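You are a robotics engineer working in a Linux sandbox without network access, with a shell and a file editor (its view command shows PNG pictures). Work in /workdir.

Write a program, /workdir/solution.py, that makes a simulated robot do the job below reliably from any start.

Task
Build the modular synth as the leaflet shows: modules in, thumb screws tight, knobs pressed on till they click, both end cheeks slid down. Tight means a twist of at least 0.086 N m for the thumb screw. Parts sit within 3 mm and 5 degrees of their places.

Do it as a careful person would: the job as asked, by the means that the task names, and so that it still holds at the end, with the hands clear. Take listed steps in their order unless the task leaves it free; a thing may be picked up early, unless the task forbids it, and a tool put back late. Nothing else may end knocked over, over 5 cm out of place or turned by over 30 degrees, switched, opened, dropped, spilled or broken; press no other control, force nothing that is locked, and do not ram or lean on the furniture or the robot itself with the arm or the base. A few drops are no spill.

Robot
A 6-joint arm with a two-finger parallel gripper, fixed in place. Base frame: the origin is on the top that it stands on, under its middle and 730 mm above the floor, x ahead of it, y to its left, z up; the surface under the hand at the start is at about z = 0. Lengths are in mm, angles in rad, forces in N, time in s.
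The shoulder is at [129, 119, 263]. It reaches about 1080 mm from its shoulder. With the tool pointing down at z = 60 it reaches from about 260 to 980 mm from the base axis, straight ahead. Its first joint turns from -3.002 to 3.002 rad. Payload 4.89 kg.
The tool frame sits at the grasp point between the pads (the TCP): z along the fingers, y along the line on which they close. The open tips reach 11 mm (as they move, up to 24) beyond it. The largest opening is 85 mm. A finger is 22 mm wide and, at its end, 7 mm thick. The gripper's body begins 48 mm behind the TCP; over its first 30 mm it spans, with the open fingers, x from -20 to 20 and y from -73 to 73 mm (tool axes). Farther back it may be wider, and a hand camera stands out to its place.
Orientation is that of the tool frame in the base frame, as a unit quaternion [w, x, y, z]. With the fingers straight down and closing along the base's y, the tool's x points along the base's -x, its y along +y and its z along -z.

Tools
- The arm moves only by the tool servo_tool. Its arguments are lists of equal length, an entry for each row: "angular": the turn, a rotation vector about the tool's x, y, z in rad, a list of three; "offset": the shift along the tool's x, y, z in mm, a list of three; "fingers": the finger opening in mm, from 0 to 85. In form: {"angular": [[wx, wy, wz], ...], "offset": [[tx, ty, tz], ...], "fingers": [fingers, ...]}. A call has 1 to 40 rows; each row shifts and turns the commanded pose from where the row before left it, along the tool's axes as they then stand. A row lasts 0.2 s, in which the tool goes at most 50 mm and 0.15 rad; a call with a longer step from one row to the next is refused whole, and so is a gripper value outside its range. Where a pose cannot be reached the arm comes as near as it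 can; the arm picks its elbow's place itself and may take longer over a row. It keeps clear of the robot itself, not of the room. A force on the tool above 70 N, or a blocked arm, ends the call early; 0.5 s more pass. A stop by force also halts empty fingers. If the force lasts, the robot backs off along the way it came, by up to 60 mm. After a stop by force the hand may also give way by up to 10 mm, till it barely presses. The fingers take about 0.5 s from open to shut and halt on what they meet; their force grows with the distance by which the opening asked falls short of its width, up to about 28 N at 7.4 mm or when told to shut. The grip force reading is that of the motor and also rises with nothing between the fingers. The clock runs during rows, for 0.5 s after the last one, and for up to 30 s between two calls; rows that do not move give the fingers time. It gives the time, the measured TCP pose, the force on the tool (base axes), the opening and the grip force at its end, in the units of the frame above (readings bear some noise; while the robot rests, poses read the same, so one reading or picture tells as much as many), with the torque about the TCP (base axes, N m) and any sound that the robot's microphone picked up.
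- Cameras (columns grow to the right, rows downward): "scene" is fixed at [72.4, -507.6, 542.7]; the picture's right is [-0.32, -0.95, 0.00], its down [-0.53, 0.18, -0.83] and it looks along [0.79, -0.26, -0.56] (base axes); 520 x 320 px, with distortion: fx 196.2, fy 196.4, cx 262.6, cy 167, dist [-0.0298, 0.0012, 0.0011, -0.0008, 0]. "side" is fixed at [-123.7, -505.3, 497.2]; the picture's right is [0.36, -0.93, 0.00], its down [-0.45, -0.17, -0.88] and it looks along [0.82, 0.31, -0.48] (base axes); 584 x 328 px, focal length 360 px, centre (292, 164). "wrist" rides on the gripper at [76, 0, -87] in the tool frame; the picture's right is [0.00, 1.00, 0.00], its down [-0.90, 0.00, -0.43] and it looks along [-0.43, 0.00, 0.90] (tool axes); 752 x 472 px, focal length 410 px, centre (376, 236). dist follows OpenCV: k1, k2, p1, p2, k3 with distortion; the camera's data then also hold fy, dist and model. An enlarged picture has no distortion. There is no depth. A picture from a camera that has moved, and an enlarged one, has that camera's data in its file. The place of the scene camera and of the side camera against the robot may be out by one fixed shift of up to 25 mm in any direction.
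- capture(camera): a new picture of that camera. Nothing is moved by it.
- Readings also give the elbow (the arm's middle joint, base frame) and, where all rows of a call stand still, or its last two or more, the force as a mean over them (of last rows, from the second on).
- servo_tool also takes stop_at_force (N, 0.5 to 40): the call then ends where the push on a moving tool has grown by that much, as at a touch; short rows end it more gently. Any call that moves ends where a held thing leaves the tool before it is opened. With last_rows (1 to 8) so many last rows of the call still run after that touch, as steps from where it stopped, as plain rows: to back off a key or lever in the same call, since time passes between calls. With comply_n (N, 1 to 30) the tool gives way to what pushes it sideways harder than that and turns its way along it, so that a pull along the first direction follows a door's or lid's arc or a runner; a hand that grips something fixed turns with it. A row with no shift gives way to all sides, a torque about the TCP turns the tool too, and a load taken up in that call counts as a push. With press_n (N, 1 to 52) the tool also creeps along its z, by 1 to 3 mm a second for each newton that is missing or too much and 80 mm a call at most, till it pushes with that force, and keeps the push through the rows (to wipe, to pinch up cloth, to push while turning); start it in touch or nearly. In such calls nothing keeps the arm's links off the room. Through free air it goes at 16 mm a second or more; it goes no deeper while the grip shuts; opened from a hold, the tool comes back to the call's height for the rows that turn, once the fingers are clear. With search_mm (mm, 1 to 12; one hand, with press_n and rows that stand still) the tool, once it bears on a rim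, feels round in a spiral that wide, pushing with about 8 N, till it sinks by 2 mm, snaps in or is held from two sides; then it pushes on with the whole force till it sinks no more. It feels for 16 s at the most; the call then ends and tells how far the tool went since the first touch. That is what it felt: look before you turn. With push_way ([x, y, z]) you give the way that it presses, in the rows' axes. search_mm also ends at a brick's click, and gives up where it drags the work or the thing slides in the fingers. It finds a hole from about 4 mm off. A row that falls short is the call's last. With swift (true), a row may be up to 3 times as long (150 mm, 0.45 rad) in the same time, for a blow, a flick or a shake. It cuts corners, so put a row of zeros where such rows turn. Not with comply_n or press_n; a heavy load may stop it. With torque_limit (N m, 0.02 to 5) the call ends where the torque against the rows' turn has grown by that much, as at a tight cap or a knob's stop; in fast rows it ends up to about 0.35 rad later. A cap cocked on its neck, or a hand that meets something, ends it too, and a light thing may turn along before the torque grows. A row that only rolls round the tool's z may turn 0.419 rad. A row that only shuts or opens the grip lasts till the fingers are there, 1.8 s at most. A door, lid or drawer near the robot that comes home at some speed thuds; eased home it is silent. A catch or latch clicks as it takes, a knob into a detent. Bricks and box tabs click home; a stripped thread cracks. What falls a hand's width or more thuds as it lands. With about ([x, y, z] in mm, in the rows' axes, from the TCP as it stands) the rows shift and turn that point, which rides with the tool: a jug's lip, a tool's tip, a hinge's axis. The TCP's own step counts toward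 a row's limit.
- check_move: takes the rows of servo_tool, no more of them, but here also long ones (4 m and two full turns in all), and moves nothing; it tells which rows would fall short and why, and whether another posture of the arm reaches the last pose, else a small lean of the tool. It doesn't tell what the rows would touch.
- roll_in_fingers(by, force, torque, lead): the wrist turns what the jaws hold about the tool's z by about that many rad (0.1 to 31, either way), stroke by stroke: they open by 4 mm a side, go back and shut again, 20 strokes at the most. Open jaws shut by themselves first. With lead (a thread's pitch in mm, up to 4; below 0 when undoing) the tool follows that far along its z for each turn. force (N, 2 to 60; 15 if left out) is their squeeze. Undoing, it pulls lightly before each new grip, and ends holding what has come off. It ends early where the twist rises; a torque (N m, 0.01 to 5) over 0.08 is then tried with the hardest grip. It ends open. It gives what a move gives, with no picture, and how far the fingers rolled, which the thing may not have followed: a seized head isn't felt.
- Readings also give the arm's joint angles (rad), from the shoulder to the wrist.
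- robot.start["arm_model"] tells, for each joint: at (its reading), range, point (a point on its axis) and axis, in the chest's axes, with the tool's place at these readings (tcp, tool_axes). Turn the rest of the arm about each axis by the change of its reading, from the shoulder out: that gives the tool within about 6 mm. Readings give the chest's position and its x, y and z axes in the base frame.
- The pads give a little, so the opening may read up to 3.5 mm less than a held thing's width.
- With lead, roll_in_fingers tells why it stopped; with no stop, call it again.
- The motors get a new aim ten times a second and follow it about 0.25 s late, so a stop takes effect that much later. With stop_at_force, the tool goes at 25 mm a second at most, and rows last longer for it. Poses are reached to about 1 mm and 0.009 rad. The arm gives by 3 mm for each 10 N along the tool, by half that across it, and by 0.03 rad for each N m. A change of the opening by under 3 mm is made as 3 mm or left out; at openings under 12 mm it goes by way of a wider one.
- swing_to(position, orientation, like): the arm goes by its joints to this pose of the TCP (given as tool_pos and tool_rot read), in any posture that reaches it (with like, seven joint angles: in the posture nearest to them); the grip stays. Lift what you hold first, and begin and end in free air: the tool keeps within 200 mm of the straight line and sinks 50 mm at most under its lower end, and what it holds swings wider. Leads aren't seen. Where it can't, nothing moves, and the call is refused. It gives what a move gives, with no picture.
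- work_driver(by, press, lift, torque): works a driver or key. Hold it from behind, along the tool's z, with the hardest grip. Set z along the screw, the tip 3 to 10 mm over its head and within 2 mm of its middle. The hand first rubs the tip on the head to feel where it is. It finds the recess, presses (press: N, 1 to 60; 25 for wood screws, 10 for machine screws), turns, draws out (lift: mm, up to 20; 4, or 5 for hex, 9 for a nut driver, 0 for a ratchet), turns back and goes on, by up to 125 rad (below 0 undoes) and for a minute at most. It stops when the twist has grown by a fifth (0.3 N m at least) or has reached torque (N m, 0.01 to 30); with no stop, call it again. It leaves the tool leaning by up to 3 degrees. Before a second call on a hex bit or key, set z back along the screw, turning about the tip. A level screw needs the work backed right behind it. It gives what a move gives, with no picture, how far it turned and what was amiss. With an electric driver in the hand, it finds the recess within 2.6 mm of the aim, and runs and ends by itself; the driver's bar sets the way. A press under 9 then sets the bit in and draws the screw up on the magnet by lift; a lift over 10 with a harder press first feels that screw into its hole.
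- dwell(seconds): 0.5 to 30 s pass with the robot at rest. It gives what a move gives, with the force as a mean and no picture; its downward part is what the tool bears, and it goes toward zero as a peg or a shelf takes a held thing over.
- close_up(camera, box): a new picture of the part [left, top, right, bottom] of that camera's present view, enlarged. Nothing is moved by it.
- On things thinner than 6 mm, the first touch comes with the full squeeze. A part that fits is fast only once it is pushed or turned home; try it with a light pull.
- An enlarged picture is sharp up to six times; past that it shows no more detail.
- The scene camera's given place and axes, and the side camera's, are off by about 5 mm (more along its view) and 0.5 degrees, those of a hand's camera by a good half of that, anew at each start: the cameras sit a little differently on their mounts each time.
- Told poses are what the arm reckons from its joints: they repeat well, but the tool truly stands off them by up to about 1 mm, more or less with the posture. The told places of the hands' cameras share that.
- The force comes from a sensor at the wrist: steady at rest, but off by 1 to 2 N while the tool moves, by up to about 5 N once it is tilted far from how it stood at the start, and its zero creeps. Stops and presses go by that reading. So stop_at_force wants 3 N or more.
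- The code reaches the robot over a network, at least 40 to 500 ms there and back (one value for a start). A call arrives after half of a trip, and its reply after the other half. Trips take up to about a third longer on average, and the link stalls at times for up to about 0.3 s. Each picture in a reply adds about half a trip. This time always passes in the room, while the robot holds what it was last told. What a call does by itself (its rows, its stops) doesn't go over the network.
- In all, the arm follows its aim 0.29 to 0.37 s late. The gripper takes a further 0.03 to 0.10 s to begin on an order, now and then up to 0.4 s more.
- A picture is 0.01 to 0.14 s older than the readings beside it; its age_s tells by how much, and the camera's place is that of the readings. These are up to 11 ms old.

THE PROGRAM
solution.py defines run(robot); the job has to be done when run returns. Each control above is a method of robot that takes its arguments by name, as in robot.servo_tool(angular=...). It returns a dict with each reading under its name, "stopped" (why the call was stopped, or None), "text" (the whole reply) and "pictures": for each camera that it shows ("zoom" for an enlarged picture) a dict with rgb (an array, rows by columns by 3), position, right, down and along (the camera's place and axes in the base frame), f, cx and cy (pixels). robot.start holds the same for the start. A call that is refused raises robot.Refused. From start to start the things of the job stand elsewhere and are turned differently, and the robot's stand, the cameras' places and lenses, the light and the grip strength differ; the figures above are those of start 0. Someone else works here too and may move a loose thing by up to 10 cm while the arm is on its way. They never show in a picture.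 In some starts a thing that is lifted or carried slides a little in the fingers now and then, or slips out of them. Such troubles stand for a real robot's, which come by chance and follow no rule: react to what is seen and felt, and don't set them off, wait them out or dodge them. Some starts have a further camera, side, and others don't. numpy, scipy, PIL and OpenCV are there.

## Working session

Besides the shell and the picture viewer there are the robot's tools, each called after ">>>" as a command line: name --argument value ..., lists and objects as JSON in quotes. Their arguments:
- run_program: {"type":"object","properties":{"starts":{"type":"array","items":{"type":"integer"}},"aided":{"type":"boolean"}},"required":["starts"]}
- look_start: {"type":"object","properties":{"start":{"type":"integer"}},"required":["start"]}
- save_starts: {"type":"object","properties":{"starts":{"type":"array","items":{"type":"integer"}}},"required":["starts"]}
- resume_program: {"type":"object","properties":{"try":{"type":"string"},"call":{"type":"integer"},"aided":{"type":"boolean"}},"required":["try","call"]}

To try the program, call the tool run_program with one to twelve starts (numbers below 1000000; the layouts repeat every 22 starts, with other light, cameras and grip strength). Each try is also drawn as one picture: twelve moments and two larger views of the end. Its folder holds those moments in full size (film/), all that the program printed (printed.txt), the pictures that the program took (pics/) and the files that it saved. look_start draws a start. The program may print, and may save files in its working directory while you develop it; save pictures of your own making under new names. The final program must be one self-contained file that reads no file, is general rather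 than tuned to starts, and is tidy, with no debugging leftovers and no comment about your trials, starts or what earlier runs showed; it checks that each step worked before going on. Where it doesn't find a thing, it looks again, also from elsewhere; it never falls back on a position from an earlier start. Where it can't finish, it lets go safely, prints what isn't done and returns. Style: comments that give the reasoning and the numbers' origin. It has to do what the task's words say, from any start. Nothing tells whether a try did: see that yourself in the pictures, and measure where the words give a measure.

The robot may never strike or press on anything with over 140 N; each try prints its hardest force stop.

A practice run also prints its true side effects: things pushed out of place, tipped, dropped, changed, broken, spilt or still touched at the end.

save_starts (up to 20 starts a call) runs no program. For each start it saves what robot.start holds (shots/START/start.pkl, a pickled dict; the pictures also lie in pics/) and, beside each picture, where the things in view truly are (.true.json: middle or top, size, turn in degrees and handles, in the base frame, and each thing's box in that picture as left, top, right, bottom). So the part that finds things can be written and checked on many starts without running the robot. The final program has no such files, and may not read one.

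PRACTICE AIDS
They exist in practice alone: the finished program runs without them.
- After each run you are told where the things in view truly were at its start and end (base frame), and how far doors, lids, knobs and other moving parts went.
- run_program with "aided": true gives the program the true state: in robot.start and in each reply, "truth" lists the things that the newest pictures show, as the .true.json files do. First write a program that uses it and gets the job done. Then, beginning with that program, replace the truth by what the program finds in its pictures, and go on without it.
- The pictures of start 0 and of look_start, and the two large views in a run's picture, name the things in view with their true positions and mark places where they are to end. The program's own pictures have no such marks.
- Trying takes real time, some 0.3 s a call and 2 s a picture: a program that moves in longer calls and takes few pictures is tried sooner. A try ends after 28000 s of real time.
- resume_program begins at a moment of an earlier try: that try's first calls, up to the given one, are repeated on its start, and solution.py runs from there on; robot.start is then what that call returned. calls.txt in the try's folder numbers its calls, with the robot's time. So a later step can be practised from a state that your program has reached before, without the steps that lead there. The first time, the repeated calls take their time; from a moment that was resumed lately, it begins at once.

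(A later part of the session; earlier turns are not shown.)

```bash
cd /workdir && wc -l src/*.py && cat src/10_geometry.py src/20_shapes.py
```

```text
   140 src/10_geometry.py
   277 src/20_shapes.py
   255 src/30_fit.py
   283 src/40_survey.py
   407 src/50_plan.py
    98 src/60_arm.py
   505 src/70_job.py
  1965 total
import collections
import contextlib
import copy
import functools
import heapq
import itertools

import cv2
import numpy as np
from scipy import ndimage, optimize, spatial
from scipy.spatial.transform import Rotation

X, Y, Z = np.eye(3)
DEG = np.pi / 180


class Trouble(Exception):
    """A step did not work. The message says which, and what was seen or felt."""


class Lost(Trouble):
    """A thing is not where it was last seen."""


class Blocked(Trouble):
    """The arm cannot get to where it is sent."""


# ------------------------------------------------------------------------------------------------
# Poses: 4 x 4 matrices, lengths in mm
# ------------------------------------------------------------------------------------------------

def pose(axes=np.eye(3), place=(0, 0, 0)):
    matrix = np.eye(4)
    matrix[:3, :3], matrix[:3, 3] = axes, place
    return matrix


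def shift(place):
    return pose(place=place)


def turn(vector):
    return pose(Rotation.from_rotvec(vector).as_matrix())


def flat(x, y, yaw, z=0.0):
    """The pose of a thing that stands level."""
    return shift((x, y, z)) @ turn(yaw * Z)


def inverse(frame):
    return pose(frame[:3, :3].T, -frame[:3, :3].T @ frame[:3, 3])


def apply(frame, points):
    return np.asarray(points, float) @ frame[:3, :3].T + frame[:3, 3]


def unit(vectors):
    return vectors / np.maximum(np.linalg.norm(vectors, axis=-1, keepdims=True), 1e-9)


def yaw_of(frame):
    return np.arctan2(frame[1, 0], frame[0, 0])


def heading(angle):
    return np.array([np.cos(angle), np.sin(angle), 0.0])


def turn_between(first, second):
    """The rotation vector from one pose to another, in the first one's axes."""
    return Rotation.from_matrix(first[:3, :3].T @ second[:3, :3]).as_rotvec()


def distance(first, second):
    return np.linalg.norm(first[:3, 3] - second[:3, 3])


def downward(yaw, pitch=0.0, roll=0.0):
    """Tool axes with the fingers down and the camera looking towards yaw.

    A positive pitch swings the fingertips back towards the camera's side, which puts the camera on top.
    """
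    return turn(yaw * Z) @ pose(np.diag([-1.0, 1.0, -1.0])) @ turn(pitch * Y) @ turn(roll * X)


class Kinematics:
    """The arm in closed form: a turning base, three parallel joints and two more at the wrist."""

    def __init__(self, start):
        model = start["arm_model"]
        points, axes = np.array(model["point"]), np.array(model["axis"])
        tcp, across = np.array(model["tcp"]), axes[1]
        wrist = points[6] + axes[6] * ((points[5] - points[6]) @ axes[6])
        self.shoulder = points[0] + start["chest position"]
        self.upper, self.fore, self.link = (
            np.linalg.norm(np.cross(far - near, across))
            for near, far in ((points[1], points[3]), (points[3], points[4]), (points[4], wrist)))
        self.sideways = (wrist - points[0]) @ across
        self.tool = np.linalg.norm(tcp - wrist)
        self.ranges = np.delete(model["range"], 2, axis=0)     # the third entry is a dummy joint

    def chain(self, joints):
        """The tool's pose, the elbow, the forearm's end and the arm's sideways direction."""
        base, lift, bend, pitch, swing, roll = joints
        out, across = heading(base), heading(base + np.pi / 2)
        elbow = self.shoulder + self.upper * (np.sin(lift) * out + np.cos(lift) * Z)
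        end = elbow + self.fore * (np.sin(lift + bend) * out + np.cos(lift + bend) * Z)
        frame = turn(base * Z) @ turn((lift + bend - pitch) * Y)
        wrist = end + self.link * frame[:3, 0] + self.sideways * across
        frame = frame @ turn((np.pi / 2 - swing) * X) @ downward(-roll)
        return pose(frame[:3, :3], wrist + self.tool * frame[:3, 2]), elbow, end, across

    def solve(self, tool):
        """Joint angles for a tool pose in the start's posture, or None if there are none to spare."""
        along = tool[:3, 2]
        wrist = tool[:3, 3] - self.tool * along - self.shoulder
        radius = np.hypot(wrist[0], wrist[1])
        if radius < 1.2 * self.sideways:
            return None
        base = np.arctan2(wrist[1], wrist[0]) - np.arcsin(self.sideways / radius)
        out, across = heading(base), heading(base + np.pi / 2)
        swing = np.arccos(np.clip(along @ across, -1, 1))
        lean = np.arctan2(-along @ out, -along[2])
        ahead, up = wrist @ out - self.link * np.cos(lean), wrist[2] + self.link * np.sin(lean)
        cosine = (ahead ** 2 + up ** 2 - self.upper ** 2 - self.fore ** 2) / (2 * self.upper * self.fore)
        if abs(cosine) > 1 or np.sin(swing) < 0.3:
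            return None
        bend = np.arccos(cosine)
        lift = np.arctan2(ahead, up) - np.arctan2(self.fore * np.sin(bend), self.upper + self.fore * cosine)
        back = -(np.cos(lean) * out - np.sin(lean) * Z)
        roll = np.arctan2(np.cross(along, back) @ tool[:3, 0], back @ tool[:3, 0])
        joints = np.array([base, lift, bend, lift + bend - lean, swing, roll])
        # The elbow needs more room than the rest: nearly straight, it swings far for a millimetre, and
        # folded, it brings the wrist against the shoulder.
        spare = np.array([0.05, 0.05, 0.13, 0.05, 0.05, 0.08])
        inside = (joints > self.ranges[:, 0] + spare) & (joints < self.ranges[:, 1] - spare)
        return joints if inside.all() else None


# ------------------------------------------------------------------------------------------------
# Shapes: the kit's parts and the hand, as measured in close pictures from several sides
# ------------------------------------------------------------------------------------------------

def box(xs, ys, zs, is_round=False):
    low, high = np.sort([xs, ys, zs]).T
    return [*(low + high) / 2, *(high - low) / 2, is_round]


def rod(radius, zs, x=0.0, y=0.0):
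    return box((x - radius, x + radius), (y - radius, y + radius), zs, True)


def span(half):
    return -half, half


def line(first, second, step=3.0):
    """Edge samples are rows of a point and the edge's direction there."""
    first, second = np.array(first, float), np.array(second, float)
    count = max(1, round(np.linalg.norm(second - first) / step))
    points = first + np.outer((np.arange(count) + 0.5) / count, second - first)
    return np.c_[points, np.tile(unit(second - first), (count, 1))]


def path(corners, step=3.0):
    return np.vstack([line(first, second, step) for first, second in zip(corners, corners[1:])])


def oblong(xs, ys, z, step=3.0):
    return path([(xs[i], ys[j], z) for i, j in ((0, 0), (1, 0), (1, 1), (0, 1), (0, 0))], step)


def circle(radius, z, x=0.0, y=0.0, count=16):
    angles = (np.arange(count) + 0.5) * 2 * np.pi / count
    cos, sin = np.cos(angles), np.sin(angles)
    return np.c_[x + radius * cos, y + radius * sin, np.full(count, z), -sin, cos, np.zeros(count)]


class Shape:
    """Solids (boxes and rods along z) for touching and hiding, and the edges that a camera sees.

    Some outlines depend on the line of sight: flanks lists (radius, from, to) for round things, and
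    rounding is the radius of the edges of a block that shows no sharp edge but its silhouette. The
    edges in under lie in deep shadow unless the thing has toppled and is seen from its side or below.
    """

    def __init__(self, solids, edges=(np.zeros((0, 6)),), flanks=(), rounding=0.0, under=()):
        self.solids = solids = np.array(solids, float)
        self.middles, self.halves, self.is_round = solids[:, :3], solids[:, 3:6], solids[:, 6] > 0
        self.edges, self.flanks, self.rounding, self.under = np.vstack(edges), flanks, rounding, under
        self.low, self.high = (self.middles - self.halves).min(axis=0), (self.middles + self.halves).max(axis=0)
        self.middle, self.radius = (self.low + self.high) / 2, np.linalg.norm(self.high - self.low) / 2
        self.bulk = np.average(self.middles, axis=0, weights=self.halves.prod(axis=1))

    def gap(self, points):
        """The distance from each point to the nearest solid, below zero inside."""
        offsets = np.abs(points[:, None] - self.middles)
        beyond = offsets - self.halves
        radial = np.hypot(offsets[..., 0], offsets[..., 1]) - self.halves[:, 0]
        beyond[..., 0] = np.where(self.is_round, radial, beyond[..., 0])
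        beyond[..., 1] = np.where(self.is_round, -np.inf, beyond[..., 1])
        outside = np.linalg.norm(np.maximum(beyond, 0), axis=2)
        return (outside + np.minimum(beyond.max(axis=2), 0)).min(axis=1)

    def hides(self, eye, points, swell):
        """Which points lie behind the solids, grown by swell, as seen from eye."""
        rays, start, halves = (points - eye)[:, None] + 1e-9, eye - self.middles, self.halves + swell
        first, second = (-halves - start) / rays, (halves - start) / rays
        enter, leave = np.minimum(first, second).max(axis=2), np.maximum(first, second).min(axis=2)
        square = (rays[..., :2] ** 2).sum(axis=2)
        nearest = -(rays[..., :2] * start[:, :2]).sum(axis=2) / square
        chord = nearest ** 2 - ((start[:, :2] ** 2).sum(axis=1) - halves[:, 0] ** 2) / square
        chord = np.where(self.is_round, np.sign(chord) * np.sqrt(np.abs(chord)), np.inf)
        enter, leave = np.maximum(enter, nearest - chord), np.minimum(leave, nearest + chord)
        return (np.maximum(enter, 0) < np.minimum(leave, 1)).any(axis=1)

    def outline(self, eye):
        """The edge samples that the shape itself does not hide from eye."""
        edges = [self.edges, *(self.under if unit(eye - self.middle)[2] < 0.4 else ())]
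        for radius, low, high in self.flanks:
            reach = np.hypot(eye[0], eye[1])
            for side in (-1, 1) if reach > 2 * radius else ():
                x, y, _ = radius * heading(np.arctan2(eye[1], eye[0]) + side * np.arccos(radius / reach))
                edges.append(line((x, y, low), (x, y, high), step=0.8))
        for along, first, second in (np.roll(np.eye(3), roll, axis=0) for roll in range(3) if self.rounding):
            core = self.halves[0] - self.rounding
            for one, other in itertools.product((first, -first), (second, -second)):
                middle = self.middles[0] + (one + other) * core
                if (one @ (eye - middle)) * (other @ (eye - middle)) < 0:
                    out = unit(np.cross(along, eye - middle))
                    middle = middle + self.rounding * out * np.sign(out @ (one + other))
                    edges.append(line(middle - along * core, middle + along * core, step=2))
        edges = np.vstack(edges)
        return edges[~self.hides(eye, edges[:, :3], -0.25 - 0.3 * self.rounding)]

    def skin(self, index, step):
        """Points about step apart all over one solid."""
        half = self.halves[index]
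        axes = [np.linspace(-size, size, int(np.ceil(2 * size / step)) + 1) for size in half]
        points = np.stack(np.meshgrid(*axes), axis=-1).reshape(-1, 3)
        points = points[(np.abs(points) > half - 1e-6).any(axis=1)]
        if self.is_round[index]:
            points[:, :2] *= half[0] / np.maximum(np.hypot(points[:, :1], points[:, 1:2]), half[0])
        return points + self.middles[index]

    def points(self):
        return np.vstack([self.skin(index, max(self.radius / 7, 4)) for index in range(len(self.solids))])


# The skiff: x along its rails, y towards the rear rail, which has the threaded holes.
BAYS = (-76.95, -25.65, 25.65, 76.95)
RAIL_TOP, RAIL_END, FLOOR_TOP = 52.0, 106.7, 7.0
HOLE_Y, SHAFT_Y, JACK = 58.9, 25.0, (16.0, -51.0)
SKIFF = Shape(
    [box(span(RAIL_END), span(68.8), (0, RAIL_TOP)), box(span(124), span(69), (0, FLOOR_TOP)),
     box(span(113.2), span(24), (0, 49.5))],
    [oblong(span(RAIL_END), (side * 51.2, side * 68.8), RAIL_TOP) for side in (-1, 1)]
    + [circle(1.9, RAIL_TOP, x, HOLE_Y, count=10) for x in BAYS])

# A module: a can under a panel with a handle and two shafts. Its y is the skiff's once it is seated.
PANEL_TOP, PANEL_THICK = 28.0, 2.0
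MODULE = Shape(
    [box(span(25.15), span(64.2), (PANEL_TOP - PANEL_THICK, PANEL_TOP)), box(span(22), span(50), (0, 26.5)),
     box(span(6), span(11), (27, 47.5))]
    + [rod(radius, (27, top), 0, y) for y in span(SHAFT_Y) for radius, top in ((3, 43), (5.5, 31))]
    + [rod(4, (27, 30.7), x, JACK[1]) for x in span(JACK[0])],
    [oblong(span(25.15), span(64.2), PANEL_TOP)]
    + [circle(radius, PANEL_TOP, 0, y, count=24) for y in span(SHAFT_Y) for radius in (10.6, 12.5)]
    + [circle(2.5, PANEL_TOP, 0, y, count=10) for y in span(HOLE_Y)]
    + [circle(radius, 30.7, x, JACK[1], count=10) for x in span(JACK[0]) for radius in (1.6, 3.9)],
    under=[oblong(span(21.7), span(49.7), z) for z in (0.3, PANEL_TOP - PANEL_THICK)] + [oblong(span(5.7), span(10.7), 47.2)]
    + [line((x, y, 1), (x, y, 25)) for x in span(21.6) for y in span(49.6)])
MODULE_SEATED = RAIL_TOP - (PANEL_TOP - PANEL_THICK)


@functools.cache
def skiff_with(modules):
    """The skiff and its first modules as one shape, for their panels hide most of its own edges."""
    offsets = [np.array([x, 0, MODULE_SEATED, 0, 0, 0, 0]) for x in BAYS[:modules]]
    return Shape(np.vstack([SKIFF.solids, *(MODULE.solids + offset for offset in offsets)]),
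                 [SKIFF.edges, *(MODULE.edges + offset[:6] for offset in offsets)])


# An end cheek: its slot opens downward and towards -x.
CHEEK_HALF, CHEEK_TOP, SLOT_HALF = 8.0, 56.0, 21.0
CHEEK = Shape(
    [box(span(CHEEK_HALF), span(68.8), (0.4, CHEEK_TOP - 0.4))],
    [line((-CHEEK_HALF, y, 0), (-CHEEK_HALF, y, 44), step=2) for y in span(SLOT_HALF)]
    + [line((-CHEEK_HALF, -SLOT_HALF, 46), (-CHEEK_HALF, SLOT_HALF, 46), step=2)]
    + [line((-6.5, y, CHEEK_TOP - 0.7), (6.5, y, CHEEK_TOP - 0.7), step=0.7) for y in span(68.7)], rounding=1.5)

# A thumb screw stands on its tip: shank, collar and knurled head.
SCREW = Shape(
    [rod(1.8, (0, 10.5)), rod(4.9, (10, 14.5)), rod(7.9, (14, 23.8))],
    [circle(7.9, 14, count=32), circle(7.7, 23.8, count=32), circle(4.9, 10, count=20), circle(0.85, 0, count=8)],
    [(1.8, 1.5, 10), (4.9, 10, 14), (7.9, 14, 23.5)])

KNOB_TOP = 17.0
KNOB = Shape(
    [rod(9.5, (0, 15.4)), rod(8, (15, KNOB_TOP))],
    [circle(9.5, 0, count=32), circle(9.5, 15.4, count=32), circle(8, KNOB_TOP, count=32), circle(3.2, 0, count=24)],
    [(9.5, 0, 15.4)])



def resting(shape, degrees, axis=Y):
    """A shape's pose on the table when it is tipped over by so much, with its bulk above the origin."""
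    tipped = turn(degrees * DEG * axis)
    x, y, _ = apply(tipped, shape.bulk)
    return shift((-x, -y, -apply(tipped, shape.points)[:, 2].min())) @ tipped


# How each part can come to rest, by stages. From the first it can be taken to its seat, and each other
# one is a quarter turn of the hand or less from the one before. The angles follow from the solids.
RESTS = {
    MODULE: [[resting(MODULE, angle) for angle in angles] for angles in ((0,), span(83), (*span(134.5), 180))],
    CHEEK: [[resting(CHEEK, 0)], [resting(CHEEK, angle, X) for angle in span(90)],
            [resting(CHEEK, angle) for angle in (*span(90), 180)]],
    SCREW: [[resting(SCREW, angle)] for angle in (90, 180)],
    KNOB: [[resting(KNOB, angle)] for angle in (0, 90, 180)],
}

# A wooden strip, in whose holes screws may stand.
STRIP_TOP, STRIP_HOLES = 18.0, (-75.0, -25.0, 25.0, 75.0)
STRIP = Shape(
    [box(span(100), span(17.8), (0, STRIP_TOP))],
    [oblong(span(100), span(17.8), STRIP_TOP)] + [circle(2.5, STRIP_TOP, x, count=8) for x in STRIP_HOLES])

# A leaflet's sheet, from the middle of its lower edge. It leans back by 30 degrees on a hollow stand.
LEAFLET_HALF, LEAFLET_LENGTH, LEAFLET_LEAN, LEAFLET_FOOT = 210.0, 304.0, 30 * DEG, 195.0
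LEAFLET = Shape(
    [box(span(LEAFLET_HALF), (-4, 0), (0, LEAFLET_LENGTH)), box(span(LEAFLET_HALF - 20), (-100, 0), (0, LEAFLET_LENGTH))],
    [path([(x, 0, z) for x, z in ((-LEAFLET_HALF, LEAFLET_LENGTH), (-LEAFLET_HALF, 0), (LEAFLET_HALF, 0),
                                  (LEAFLET_HALF, LEAFLET_LENGTH))], step=8)])

PAD_HALF, PAD_THICK = 11.0, 7.0


def tip_depth(opening):
    """How far the fingertips reach beyond the TCP. They swing on links of 57 mm, farthest near 10 mm."""
    return 24 - 57.15 + np.sqrt(57.15 ** 2 - (opening / 2 - 4.9) ** 2)


class Hand:
    """The gripper, its camera and the last wrist joint in the tool frame, at one opening."""

    def __init__(self, opening):
        tip, inner = tip_depth(opening), opening / 2
        # Each solid with the room that it has to keep and the spacing of the points that stand for it.
        parts = [(box(span(20), span(40), (-95, -46)), 5, 15), (rod(38, (-135, -78)), 6, 14),
                 (rod(40, (-200, -135)), 10, 20), (box((36, 99), span(13), (-120, -83)), 6, 12),
                 (box((-56, -36), span(20), (-126, -82)), 6, 14)]
        for side in (-1, 1):
            def finger(half, near, far, zs):
                return box(span(half), (side * near, side * far), zs)
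            parts += [(finger(PAD_HALF, inner, inner + PAD_THICK, (tip - 37.5, tip)), 0.7, 5),
                      (finger(7.5, inner + PAD_THICK, inner + 13.5, (tip - 40, tip - 4.5)), 1.2, 6),
                      (finger(14, inner, inner + 33, (tip - 58, tip - 39)), 3, 10),
                      (finger(14, 35, 62 + opening / 8, (-85, tip - 55)), 4, 15)]
        self.shape = Shape([solid for solid, _, _ in parts])
        skins = [self.shape.skin(index, step) for index, (_, _, step) in enumerate(parts)]
        self.points = np.vstack(skins)
        self.room = np.concatenate([np.full(len(skin), part[1]) for skin, part in zip(skins, parts)])
        # Only the fingers may go so low that they could meet a small thing that was overlooked.
        self.floor = self.room + 20 * (self.room > 3)
        # What can come between the camera and the work: the fingers, with their links' front edges.
        self.fingers = Shape([solid for solid, _, _ in parts[5:]])


@functools.cache
def hand_at(opening):
    return Hand(opening)


class Thing:
    """A named shape at a pose."""

    def __init__(self, name, shape, frame):
        self.name, self.shape, self.frame = name, shape, frame

    def at(self, frame):
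        return Thing(self.name, self.shape, frame)

    @property
    def middle(self):
        return apply(self.frame, self.shape.middle)

    @property
    def bulk(self):
        return apply(self.frame, self.shape.bulk)

    @property
    def points(self):
        return apply(self.frame, self.shape.points)

    @property
    def stage(self):
        """At which stage of RESTS a part is. One that leans on something is past them all."""
        up = self.frame[2, :3]
        up = np.array([-np.hypot(up[0], up[1]), 0, up[2]]) if self.shape.flanks else up
        stages = [stage for stage, rests in enumerate(RESTS[self.shape]) for rest in rests if rest[2, :3] @ up > 0.99]
        return 0 if up[2] > 0.99 else min(stages, default=len(RESTS[self.shape]))

    def gap(self, points):
        return self.shape.gap(apply(inverse(self.frame), points))

    def hides(self, eye, points, swell):
        into = inverse(self.frame)
        return self.shape.hides(apply(into, eye), apply(into, points), swell)

    def outline(self, eye):
        edges = self.shape.outline(apply(inverse(self.frame), eye))
        return apply(self.frame, edges[:, :3]), edges[:, 3:] @ self.frame[:3, :3].T
```

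```bash
cd /workdir && cat src/30_fit.py
```

```text
# ------------------------------------------------------------------------------------------------
# Measuring: a shape's edges are laid on the edges in pictures
# ------------------------------------------------------------------------------------------------

class Lens:
    """What all pictures share: the camera's error on its mount, and the table's colour as it shows."""

    def __init__(self):
        self.error, self.table = np.eye(4), np.zeros(3)


class Picture:
    def __init__(self, data, lens, tool, opening, carried=None):
        axes = Rotation.from_matrix(np.array([data["right"], data["down"], data["along"]]).T).as_matrix()
        self.told, self.lens, self.tool = pose(axes, data["position"]), lens, tool
        self.focal, self.centre = data["f"], np.array([data["cx"], data["cy"]])
        self.size = np.array(data["rgb"].shape[1::-1])
        # In logarithms, dim light and a colour cast are only offsets. The 10 tames the grain in black.
        self.shades = cv2.GaussianBlur(np.log(data["rgb"].astype(np.float32) + 10), (0, 0), 0.7)
        # What rides with the camera and blocks its view.
        self.blinds = [Thing("fingers", hand_at(round(opening)).fingers, tool)] + [carried] * (carried is not None)

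    @property
    def camera(self):
        return self.told @ self.lens.error

    @property
    def eye(self):
        return self.camera[:3, 3]

    def of_carried(self):
        """The same picture, for measuring what the hand carries rather than what lies behind it."""
        picture = copy.copy(self)
        picture.blinds = self.blinds[:1]
        return picture

    def project(self, points):
        local = apply(inverse(self.camera), points)
        return self.centre + self.focal * local[..., :2] / np.maximum(local[..., 2:], 1e-3)

    def sample(self, points, image=None):
        """The image's values where the points show; NaN outside of it."""
        pixels = self.project(points).astype(np.float32) - 0.5    # OpenCV counts from pixel middles
        image = self.shades if image is None else image
        values = cv2.remap(image, pixels.reshape(len(pixels), -1, 2), None, cv2.INTER_LINEAR,
                           borderMode=cv2.BORDER_CONSTANT, borderValue=(np.nan,) * 4)
        return values.reshape(pixels.shape[:-1] + image.shape[2:])

    def tints(self):
        """Red over green, blue over green, and brightness."""
        mixing = np.array([[1, -1, 0], [0, -1, 1], [1 / 3] * 3], np.float32)
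        return cv2.GaussianBlur(self.shades, (0, 0), 0.8) @ mixing.T

    def likeness(self, colour, points=None):
        """From 1 where a pixel, or a point, has the colour to 0 where it is well beyond its spread."""
        tints = self.tints if points is None else self.sample(points, self.tints)
        middle, spread = np.float32(self.lens.table + colour[0]), np.float32(colour[1])
        return 1 / (1 + (((tints - middle) / spread) ** 2).sum(axis=-1) ** 3)

    def silhouette(self, thing, margin):
        """A mask of the pixels that a thing covers, grown by margin pixels."""
        mask = np.zeros(self.size[::-1], np.uint8)
        for index, half in enumerate(thing.shape.halves):
            points = apply(thing.frame, thing.shape.skin(index, min(half.max() / 2, 20)))
            points = points[(points - self.eye) @ self.camera[:3, 2] > 20]
            if len(points):
                cv2.fillConvexPoly(mask, cv2.convexHull(np.int32(self.project(points))), 1)
        return cv2.dilate(mask, np.ones((2 * margin + 1,) * 2, np.uint8)) > 0

    def shows(self, points, thing, others):
        """Which points on or near a thing are within the picture and not behind anything else."""
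        pixels = self.project(points)
        seen = ((pixels > 3) & (pixels < self.size - 3)).all(axis=1)
        for blind in self.blinds:
            seen[seen] = ~blind.hides(self.eye, points[seen], 0.6)
        seen[seen] = in_sight(self.eye, points[seen], thing, others)
        return seen


def in_sight(eye, points, thing, others):
    seen, sight = np.ones(len(points), bool), unit(thing.middle - eye)
    for other in others:
        offset = other.middle - eye
        if offset @ offset - (offset @ sight) ** 2 < (other.shape.radius + thing.shape.radius) ** 2:
            seen[seen] = ~other.hides(eye, points[seen], -0.25)
    return seen


class Trace:
    """What one picture shows across each visible bit of a thing's edges, within reach mm of them."""

    def __init__(self, thing, picture, others, reach):
        points, along = thing.outline(picture.eye)
        across = np.cross(unit(points - picture.eye), along)
        keep = picture.shows(points, thing, others) & (np.linalg.norm(across, axis=1) > 0.25)
        self.picture, self.points, self.across = picture, points[keep], unit(across[keep])
        pixel = np.linalg.norm(thing.middle - picture.eye) / picture.focal
        # An edge is found to under a pixel; the shapes themselves are true to about 0.15 mm.
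        self.noise = max(0.6 * pixel, 0.15)
        step = max(0.7 * pixel, 0.08)
        self.steps = np.arange(-int(reach / step) - 3, int(reach / step) + 4) * step
        self.peaks = self.places = np.zeros((0, len(self.steps)))
        if keep.any():
            lines = self.points[:, None] + self.steps[:, None] * self.across[:, None]
            shades = np.mean([picture.sample(lines + pixel * aside * along[keep, None]) for aside in (-1.5, 0, 1.5)], 0)
            slope = np.nan_to_num(np.linalg.norm(np.gradient(shades, axis=1), axis=2)) * pixel / step
            before, after = np.roll(slope, 1, axis=1), np.roll(slope, -1, axis=1)
            is_peak = (slope > before) & (slope >= after)
            is_peak[:, [0, 1, -2, -1]] = False
            # Grain and soft shadows stay under 0.02 a pixel; the faintest true edges have about 0.04.
            self.peaks = is_peak * slope ** 4 / (slope ** 4 + 0.035 ** 4) * (1 - 0.3 / (1 + 8 * slope))
            self.places = self.steps + step * (after - before) / np.where(is_peak, 4 * slope - 2 * (before + after), np.inf)

    def score(self, moves, blur):
        """How much edge lies under the samples for each row of moves, which shifts each one across."""
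        nearness = np.exp(-0.5 * ((self.steps[:, None] - self.steps) / max(blur, self.noise)) ** 2)
        spread = (self.peaks[:, None] * nearness).max(axis=2)
        index = np.rint((moves - self.steps[0]) / (self.steps[1] - self.steps[0])).astype(int)
        inside = (index >= 0) & (index < len(self.steps))
        return (spread[np.arange(len(spread)), index * inside] * inside).sum(axis=1)

    def nearest(self, moves, blur):
        """For each sample, shifted across by its move: where the best edge near it is, and its weight."""
        weights = self.peaks * np.exp(-0.5 * ((self.places - moves[:, None]) / blur) ** 2)
        best = np.arange(len(weights)), weights.argmax(axis=1)
        return self.places[best], weights[best]


def twisted(frame, pivot, twist):
    """A pose shifted by twist[:3] and turned about the pivot by twist[3:], in the base's axes."""
    return shift(pivot + twist[:3]) @ turn(twist[3:]) @ shift(-pivot) @ frame


def twists_along(frame, shifts, turns):
    """Six twists: shifts along a frame's axes and turns about them, of the given sizes."""
    return np.kron(np.eye(2), frame[:3, :3].T) * np.r_[shifts, turns][:, None]


def settle(traces, slopes, start):
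    """Least squares on the nearest edges, from start. Each unknown is expected within about 1."""
    unknowns = start
    for blur in (3.0, 2.5, 2.0, 1.5, 1.5):
        matrix, vector = np.eye(len(start)), np.zeros(len(start))
        for trace, slope in zip(traces, slopes):
            places, weights = trace.nearest(slope @ unknowns, blur * trace.noise)
            # Neighbouring samples share their errors, so ten of them count as one.
            weighted = slope.T * weights / trace.noise ** 2 / 10
            matrix, vector = matrix + weighted @ slope, vector + weighted @ places
        unknowns = np.linalg.solve(matrix, vector)
    return unknowns


def borne_out(thing, pictures, others):
    """For each visible bit of a thing's edges, from 0 to 1: how clearly a picture shows it there."""
    traces = [Trace(thing, picture, others, 1.0) for picture in pictures]
    return np.concatenate([trace.nearest(np.zeros(len(trace.points)), 2 * trace.noise)[1] for trace in traces])


def support(thing, pictures, others):
    """About 0.6 to 0.9 where a thing is, under 0.3 where it is not or where little of it is visible."""
    weights = borne_out(thing, pictures, others)
    return weights.sum() / max(len(weights), 30)


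def fit(thing, pictures, others, twists, pivot=None, reach=6.0):
    """The thing moved to where its edges match best.

    It may move along each of the twists by up to its length, which shifts edges by about reach.
    The first three are searched on a grid, coarse and then fine, and then all are settled.
    """
    pivot, twists = thing.middle if pivot is None else pivot, np.array(twists)
    searched = min(3, len(twists))
    grid = np.stack(np.meshgrid(*[np.linspace(-1, 1, 13)] * searched), axis=-1).reshape(-1, searched)
    for scale in (1.0, 0.3, 0.0):
        traces = [Trace(thing, picture, others, max(1.6 * reach * scale, 1.5)) for picture in pictures]
        traces = [trace for trace in traces if len(trace.points)]
        if not traces:
            break
        slopes = [np.c_[trace.across, np.cross(trace.points - pivot, trace.across)] @ twists.T for trace in traces]
        unknowns = np.zeros(len(twists))
        if scale:
            scores = sum(trace.score(scale * grid @ slope[:, :searched].T, scale * reach / 7)
                         for trace, slope in zip(traces, slopes))
            # Among equal matches, the least move wins.
            unknowns[:searched] = scale * grid[np.argmax(scores * (1 - 0.02 * (grid ** 2).sum(axis=1)))]
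        if scale < 1:
            unknowns = settle(traces, slopes, unknowns)
        thing = thing.at(twisted(thing.frame, pivot, unknowns @ twists))
    return thing


def fit_resting(thing, pictures, others, reach=6.0):
    """Fit a thing that can only slide and spin on what it rests on."""
    twists = [[reach, 0, 0, 0, 0, 0], [0, reach, 0, 0, 0, 0]]
    if not thing.shape.flanks or abs(thing.frame[2, 2]) < 0.9:
        twists.append([0, 0, 0, 0, 0, min(reach / thing.shape.radius, 0.35)])
    return fit(thing, pictures, others, twists, reach=reach)


def fit_held(thing, picture, pads):
    """Fit a thing between the pads, which leave it free only to slide and to swing about their middle.

    One view tells depth poorly, so the thing is taken to sit as it did unless a slide fits clearly better.
    """
    def twists(slide, swing):
        x, y, z, about_x, about_y, about_z = twists_along(picture.tool, (slide, 0.4, 0.6 * slide), (0.006, swing, 0.006))
        return [x, z, about_y, y, about_x, about_z]

    def rated(guess):
        fitted = fit(guess, [picture], [], twists(1.2, 0.02), pads, reach=2)
        return support(fitted, [picture], []), fitted

    # Each step of swing moves the far end by about 3 mm.
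    step = 3 / thing.shape.radius
    swung = [thing.at(twisted(thing.frame, pads, np.r_[0, 0, 0, turns * step * picture.tool[:3, 1]])) for turns in range(-2, 3)]
    stayed = rated(thing)
    slid = max((rated(fit(guess, [picture], [], twists(5, step), pads, reach=6)) for guess in swung), key=lambda pair: pair[0])
    return slid if slid[0] > stayed[0] + 0.06 else stayed


def calibrate(lens, skiff, pictures, others):
    """Find the camera's error on its mount from several views of the skiff, which is returned refitted.

    The error is the same in the camera's axes for all views, while the skiff's is the same in the
    base's axes; turning and tilting the hand between the views tells the two apart.
    """
    # Each view alone first: the skiff as it seems to stand there is where its edges are to be sought.
    seeming = [fit(skiff, [picture], others, twists_along(picture.camera, (8, 8, 12), (0.01,) * 3), reach=8)
               for picture in pictures]
    traces = [Trace(view, picture, others, 1.5) for view, picture in zip(seeming, pictures)]
    found = []
    for view, trace in zip(seeming, traces):
        places, weights = trace.nearest(np.zeros(len(trace.points)), 2 * trace.noise)
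        into = inverse(trace.picture.camera)
        found.append((apply(inverse(view.frame), trace.points),
                      apply(into, trace.points + places[:, None] * trace.across),
                      trace.across @ into[:3, :3].T, np.sqrt(weights / 10) / trace.noise))
    # The expected sizes: the task gives the camera's, and the table is within a millimetre of z = 0.
    sizes = np.array([4, 4, 4, 0.005, 0.005, 0.005, 20, 20, 0.5, 0.001, 0.001, 0.1])

    def poses(unknowns):
        values = unknowns * sizes
        return shift(values[:3]) @ turn(values[3:6]), twisted(skiff.frame, skiff.middle, values[6:])

    def misses(unknowns):
        error, frame = poses(unknowns)
        rows = [((apply(inverse(picture.told @ error) @ frame, model) - seen) * across).sum(axis=1) * weight
                for picture, (model, seen, across, weight) in zip(pictures, found)]
        return np.concatenate([*rows, unknowns])

    lens.error, frame = poses(optimize.least_squares(misses, np.zeros(12), loss="soft_l1").x)
    return skiff.at(frame)
```

```bash
cd /workdir && cat src/40_survey.py
```

```text
# ------------------------------------------------------------------------------------------------
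# Finding: colours, seen from several sides and laid on level maps, tell where to measure
# ------------------------------------------------------------------------------------------------

# A colour is a middle and a spread of Picture.tints. Taken against the table's, the two hues stay
# within a few hundredths under any light; the brightness varies with shadow and gloss.
COLOURS = {
    "table": ((0.005, 0, -0.25), (0.06, 0.115, 1.1)),
    "strip": ((0.085, -0.09, 0), (0.05, 0.09, 0.7)),
    "oscillator": ((-0.13, 0.24, 0.4), (0.08, 0.12, 0.75)),
    "filter": ((-0.11, 0.22, -1.0), (0.1, 0.14, 0.55)),
    "envelope": ((-0.07, 0.07, 0.35), (0.05, 0.09, 0.5)),
    "amplifier": ((-0.72, 0.26, -0.5), (0.4, 0.2, 0.8)),
    "cheek": ((0.15, 0, -0.7), (0.1, 0.18, 0.7)),
    "screw": ((0.13, -0.85, -0.3), (0.25, 0.5, 1.3)),
    "red knob": ((0.8, 0.15, -0.4), (0.45, 0.3, 1.0)),
    "yellow knob": ((0.08, -0.85, -0.2), (0.25, 0.5, 1.3)),
    "blue knob": ((-0.52, 0.72, -0.3), (0.3, 0.35, 1.0)),
    "white knob": ((-0.1, 0.18, 0.25), (0.08, 0.13, 0.75)),
}

# The leaflet's order, bay by bay, with the knobs that match each module's rings.
MODULES = ("oscillator", "filter", "envelope", "amplifier")
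KNOBS = ("red knob", "yellow knob", "blue knob", "white knob")
GOLDEN = ("screw", "yellow knob")

# A true part has a merit of 0.35 to 0.7. What is over FAINT is worth a closer look.
FAINT, SURE = 0.17, 0.35

# The maps cover what the arm can reach in front of it and to its right, where the work is laid out.
CELL = 2.0
MAP_X, MAP_Y = np.arange(40, 1240, CELL), np.arange(-800, 200, CELL)


def level(z, coarse=1):
    return np.stack(np.meshgrid(MAP_X[::coarse], MAP_Y[::coarse], [z]), axis=-1)[:, :, 0]


def matches(field, halves, count, is_round=False, yaws=None):
    """The best places for a patch that is high in the field and low round it: (score, x, y, yaw)."""
    size = int((np.hypot(*halves) + 14) / CELL)
    x, y = np.meshgrid(*[np.arange(-size, size + 1) * CELL] * 2)
    best, best_yaw = np.full(field.shape, -1.0, np.float32), np.zeros(field.shape)
    for yaw in [0.0] if is_round else np.arange(0, 180, 4) * DEG if yaws is None else yaws:
        along, across = x * np.cos(yaw) + y * np.sin(yaw), y * np.cos(yaw) - x * np.sin(yaw)
        beyond = np.hypot(x, y) - halves[0] if is_round else np.maximum(abs(along) - halves[0], abs(across) - halves[1])
        inside, around = beyond < 0, (beyond > 3) & (beyond < 11)
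        score = cv2.filter2D(field, -1, inside / inside.sum() - around / around.sum(), borderType=cv2.BORDER_CONSTANT)
        best_yaw[score > best] = yaw
        best = np.maximum(best, score)
    found = []
    for _ in range(count):
        row, column = np.unravel_index(best.argmax(), best.shape)
        found.append((best[row, column], MAP_X[column], MAP_Y[row], best_yaw[row, column]))
        cv2.circle(best, (column, row), int(max(0.7 * max(halves), 18) / CELL), -1, -1)
    return found


class Survey:
    """Pictures from high up. Pixels that are explained are struck out, so they cannot mislead."""

    def __init__(self, pictures):
        self.pictures = pictures
        self.open = [~np.any([picture.silhouette(blind, 4) for blind in picture.blinds], axis=0) for picture in pictures]
        self.struck = []
        self.wood = [picture.likeness(COLOURS["table"]) for picture in pictures]

    def strike(self, thing, margin=2):
        self.struck.append(thing)
        for picture, mask in zip(self.pictures, self.open):
            mask &= ~picture.silhouette(thing, margin)

    def votes(self, images, points):
        """For each point, the sum of the images over the open pixels that show it, and their number."""
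        both = [np.nan_to_num(picture.sample(points, np.dstack([image * mask, mask]).astype(np.float32)))
                for picture, image, mask in zip(self.pictures, images, self.open)]
        return np.moveaxis(np.sum(both, axis=0), -1, 0)

    def field(self, name, z):
        """A map of the share of views that see a colour at height z. Only true heights line up."""
        images = [picture.likeness(COLOURS[name]) for picture in self.pictures] if name else [1 - wood for wood in self.wood]
        yes, views = self.votes(images, level(z))
        return yes / (views + 0.3)


class Room:
    """What stands round the work: two walls, the leaflet, and whatever else is on the table."""

    def __init__(self, survey):
        yes, views = survey.votes(survey.wood, level(0))
        bare = ndimage.binary_opening(yes > 0.45 * views + 0.1, iterations=3)
        labels = ndimage.label(bare)[0]
        bare = labels == np.bincount(labels[bare]).argmax()
        # The table stands in a corner. The floor beside it is wooden too, but seems to end nearer.
        self.far = np.percentile(np.where(bare, MAP_X, -np.inf).max(axis=1)[bare.any(axis=1)], 75)
        self.side = np.percentile(np.where(bare.T, MAP_Y, np.inf).min(axis=1)[bare.any(axis=0)], 10)
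        for picture, mask in zip(survey.pictures, survey.open):
            rays = np.dstack([*np.meshgrid(*[(np.arange(size) + 0.5 - centre) / picture.focal for size, centre
                                             in zip(picture.size, picture.centre)]), np.ones(mask.shape)]) @ picture.camera[:3, :3].T
            ground = picture.eye - rays * picture.eye[2] / np.minimum(rays[..., 2:], -1e-6)
            mask &= (ground[..., 0] < self.far - 3) & (ground[..., 1] > self.side + 3)
        self.leaflet = self.find_leaflet(survey)
        self.bare, self.heights = bare, np.zeros(level(0, 2).shape[:2])

    def find_leaflet(self, survey):
        """The leaflet stands with its foot against the side wall. Its lower edge runs along x."""
        field = survey.field(None, 0) * (MAP_Y < self.side + LEAFLET_FOOT + 40)[:, None]
        _, x, y, _ = matches(field, (LEAFLET_HALF, LEAFLET_FOOT / 2), 1, yaws=[0.0])[0]
        # The table behind it is in shadow and may pass for a part of it, so its edges decide.
        guesses = [Thing("leaflet", LEAFLET, shift((x + aside, self.side + LEAFLET_FOOT, 0)) @ turn(LEAFLET_LEAN * X))
                   for aside in (-70, 0, 70)]
        leaflet = max((fit(guess, survey.pictures, [], [[40, 0, 0, 0, 0, 0], [0, 20, 0, 0, 0, 0]], reach=30) for guess in guesses),
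                      key=lambda fitted: support(fitted, survey.pictures, []))
        survey.strike(leaflet, 4)
        survey.strike(Thing("foot", Shape([box(span(LEAFLET_HALF), (-LEAFLET_FOOT, 0), (0, 2))]), shift(leaflet.frame[:3, 3])), 4)
        return leaflet

    def note_clutter(self, survey):
        """Heights of what is left unexplained. Where any view sees the table through a place, it is empty."""
        yes, views = survey.votes(survey.wood, level(0))
        standing = ndimage.binary_opening((yes < 0.3) & (views > 0.9), np.ones((2, 2)))[::2, ::2]
        # A known thing's dark shadow is no clutter.
        for thing in (thing for thing in survey.struck if thing.shape is not LEAFLET):
            standing[standing] = thing.gap(level(thing.middle[2], 2)[standing]) > 10
            # The table under it will be bare once it is taken away.
            self.bare[~self.bare] = thing.gap(level(thing.middle[2])[~self.bare]) < 15
        for z in [*range(10, 60, 10), *range(60, 281, 20)]:
            self.heights[standing] = z + 12
            standing &= survey.votes(survey.wood, level(z, 2))[0] < 0.3
        self.heights = ndimage.maximum_filter(self.heights, 5)

    def height(self, points):
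        cells = np.rint((points[:, 1::-1] - (MAP_Y[0], MAP_X[0])) / (2 * CELL)).astype(int)
        return self.heights[tuple(np.clip(cells, 0, np.array(self.heights.shape) - 1).T)]


def paint(thing, pictures, others):
    """How well a thing's silhouette agrees with the patch of its colour, from 0 to 1."""
    area = coloured = both = 0.0
    steps = np.linspace(-1, 1, 26) * (thing.shape.radius + 4)
    for picture in pictures:
        sight = unit(thing.middle - picture.eye)
        across = unit(np.cross(sight, picture.camera[:3, 1]))
        points = (thing.middle + steps[:, None, None] * across + steps[:, None] * np.cross(sight, across)).reshape(-1, 3)
        points = points[picture.shows(points, thing, others)]
        if len(points):
            behind = points + 2 * (points - picture.eye)
            inside = thing.hides(picture.eye, behind, 0)
            # A toppled module shows its bare can rather than its panel.
            plain = thing.shape is MODULE and thing.frame[2, 2] < 0.7
            like = abs(plain - picture.likeness(COLOURS["table" if plain else thing.name], points))
            like *= thing.hides(picture.eye, behind, 6)
            area, coloured, both = area + inside.sum(), coloured + like.sum(), both + like[inside].sum()
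    return both ** 2 / max(area * coloured, 100)


def merit(thing, pictures, others):
    return support(thing, pictures, others) * paint(thing, pictures, others)


def turned_round(thing, axis=Z):
    """A thing turned by half a turn about one of its own axes, through its middle."""
    return thing.at(twisted(thing.frame, thing.middle, np.r_[0, 0, 0, np.pi * thing.frame[:3, :3] @ axis]))


def evidence(thing, pictures, others):
    """How many more of a thing's edge samples are borne out than the 0.3 that chance would bear out."""
    return (borne_out(thing, pictures, others) - 0.3).sum()


def find_skiff(survey, shape):
    """The skiff is the largest patch of anything but wood. Which end is which is left open."""
    found = []
    for _, x, y, yaw in matches(survey.field(None, 40) ** 3, (112, 69), 4):
        skiff = fit_resting(Thing("skiff", shape, flat(x, y, yaw)), survey.pictures, [], reach=18)
        found.append((support(skiff, survey.pictures, []), skiff))
    return max(found, key=lambda pair: pair[0])


def hole_depth(skiff, pictures):
    """How much darker than the rail the holes show. The pins on the other rail are about as bright."""
    depths = []
    for picture, x in itertools.product(pictures, BAYS):
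        shades = picture.sample(apply(skiff.frame, [(x + aside, HOLE_Y, RAIL_TOP) for aside in (0, -7, 7)]))
        depths.append(shades[1:].mean() - shades[0].mean())
    return np.nanmedian(depths)


def small_poses(name, x, y, strip):
    """The ways in which a knob or a screw can rest with its bulk at x, y, in lists of like ones."""
    shape = SCREW if name == "screw" else KNOB
    ways = [[flat(x, y, yaw) @ rest for yaw in np.arange(0, 360, 20 if abs(rest[2, 2]) < 0.9 else 360) * DEG] for [rest] in RESTS[shape]]
    if shape is SCREW and strip is not None:
        holes = [strip.frame @ shift((along, 0, STRIP_TOP - 10)) for along in STRIP_HOLES]
        ways += [[hole] for hole in holes if np.hypot(hole[0, 3] - x, hole[1, 3] - y) < 20]
    return [[Thing(name, shape, frame) for frame in frames] for frames in ways]


def best_of(guesses, pictures, others, reach, tries=3):
    """Fit the guesses whose colour agrees best, and return the best one with its merit."""
    guesses = sorted(guesses, key=lambda guess: -paint(guess, pictures, others))[:tries]
    fitted = [fit_resting(guess, pictures, others, reach) for guess in guesses]
    return max(((merit(thing, pictures, others), thing) for thing in fitted), key=lambda pair: pair[0])


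def either_end(part, pictures, others):
    """A part whose outline is the same from both ends, fitted the right way round, with its merit.

    Each picture is fitted by itself, for the arm's pose is told wrongly by up to 1 mm, anew in each.
    """
    axes = {MODULE: [Z], CHEEK: [Z, X, Y], KNOB: [X]}[part.shape]
    # Parts seldom land upside down, so it takes a few samples more to believe that.
    leads = np.array([4.0 * (end.stage == 0) for end in (part, *(turned_round(part, axis) for axis in axes))])
    for picture in pictures:
        seen = fit_resting(part, [picture], others, 8)
        ends = [fit_resting(end, [picture], others, 2) for end in (seen, *(turned_round(seen, axis) for axis in axes))]
        leads += [evidence(end, [picture], others) for end in ends]
    seen = ends[leads.argmax()]
    return merit(seen, pictures[-1:], others), seen


def colour_middle(name, point, picture):
    """The middle of the patch of a part's colour that shows nearest to a point, at the point's height."""
    steps = np.stack(np.meshgrid(*[np.arange(-14.0, 15)] * 2, [0.0]), axis=-1).reshape(-1, 3)
    for _ in range(4):
        like = np.nan_to_num(picture.likeness(COLOURS[name], point + steps))
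        point = point + like @ steps / (like.sum() + 1)
    return point


def find_large(survey, name, others):
    """The best match for an upright module, cheek or strip, with its merit."""
    shape, z, halves = {"cheek": (CHEEK, 35, (8, 69)), "strip": (STRIP, 18, (100, 18))}.get(name, (MODULE, 28, (25, 64)))
    guesses = [Thing(name, shape, flat(x, y, yaw)) for _, x, y, yaw in matches(survey.field(name, z) ** 2, halves, 2)]
    return best_of(guesses, survey.pictures, others, 12)


def find_toppled(survey, name, others):
    """The best match for a module or a cheek that rests in any other way, with its merit."""
    shape, found = CHEEK if name == "cheek" else MODULE, []
    for rest in itertools.chain(*RESTS[shape][1:]):
        size = np.ptp(apply(rest, shape.points), axis=0)
        field = survey.field(name if shape is CHEEK else None, 0.6 * size[2]) ** 2
        guesses = [Thing(name, shape, flat(x, y, yaw) @ rest) for _, x, y, yaw in matches(field, 0.47 * size[:2], 3)]
        found.append(best_of(guesses, survey.pictures, others, 12, tries=1))
    return max(found, key=lambda pair: pair[0])


def find_small(name, x, y, strip, pictures, others):
    """The best match for a knob or a screw near x, y. Brass and yellow differ in shape alone."""
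    ways = [guesses for name in (GOLDEN if name in GOLDEN else [name]) for guesses in small_poses(name, x, y, strip)]
    return max((best_of(guesses, pictures, others, 4) for guesses in ways), key=lambda pair: pair[0])


def find_parts(survey, wanted, others):
    """The strip, if there is one, and what may be the wanted parts, the likeliest first."""
    found, missing = [], []
    for name in (name for name in wanted if name in (*MODULES, "cheek")):
        worth, part = find_large(survey, name, others + [part for _, part in found])
        if worth > SURE:
            found.append((worth, part))
            survey.strike(part, 3)
        else:
            missing.append((worth, part))
    worth, strip = find_large(survey, "strip", others + [part for _, part in found])
    strip = strip if worth > FAINT else None
    for upright in missing:
        worth, part = max(upright, find_toppled(survey, upright[1].name, others + [part for _, part in found]), key=lambda pair: pair[0])
        if worth > FAINT:
            found.append((worth, part))
            survey.strike(part, 3)
    others = others + [part for _, part in found] + [strip] * (strip is not None)
    for name, count in collections.Counter(GOLDEN[0] if name in GOLDEN else name for name in wanted).items():
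        for score, x, y, _ in matches(survey.field(name, 9), (8, 8), count + 2, True) if name in ("screw", *KNOBS) else ():
            worth, part = find_small(name, x, y, strip, survey.pictures, others) if score > 0.2 else (0, None)
            if worth > FAINT:
                found.append((worth, part))
    parts = [part for _, part in sorted(found, key=lambda pair: -pair[0])]
    for thing in parts + [strip] * (strip is not None):
        survey.strike(thing, 3)
    return strip, parts
```

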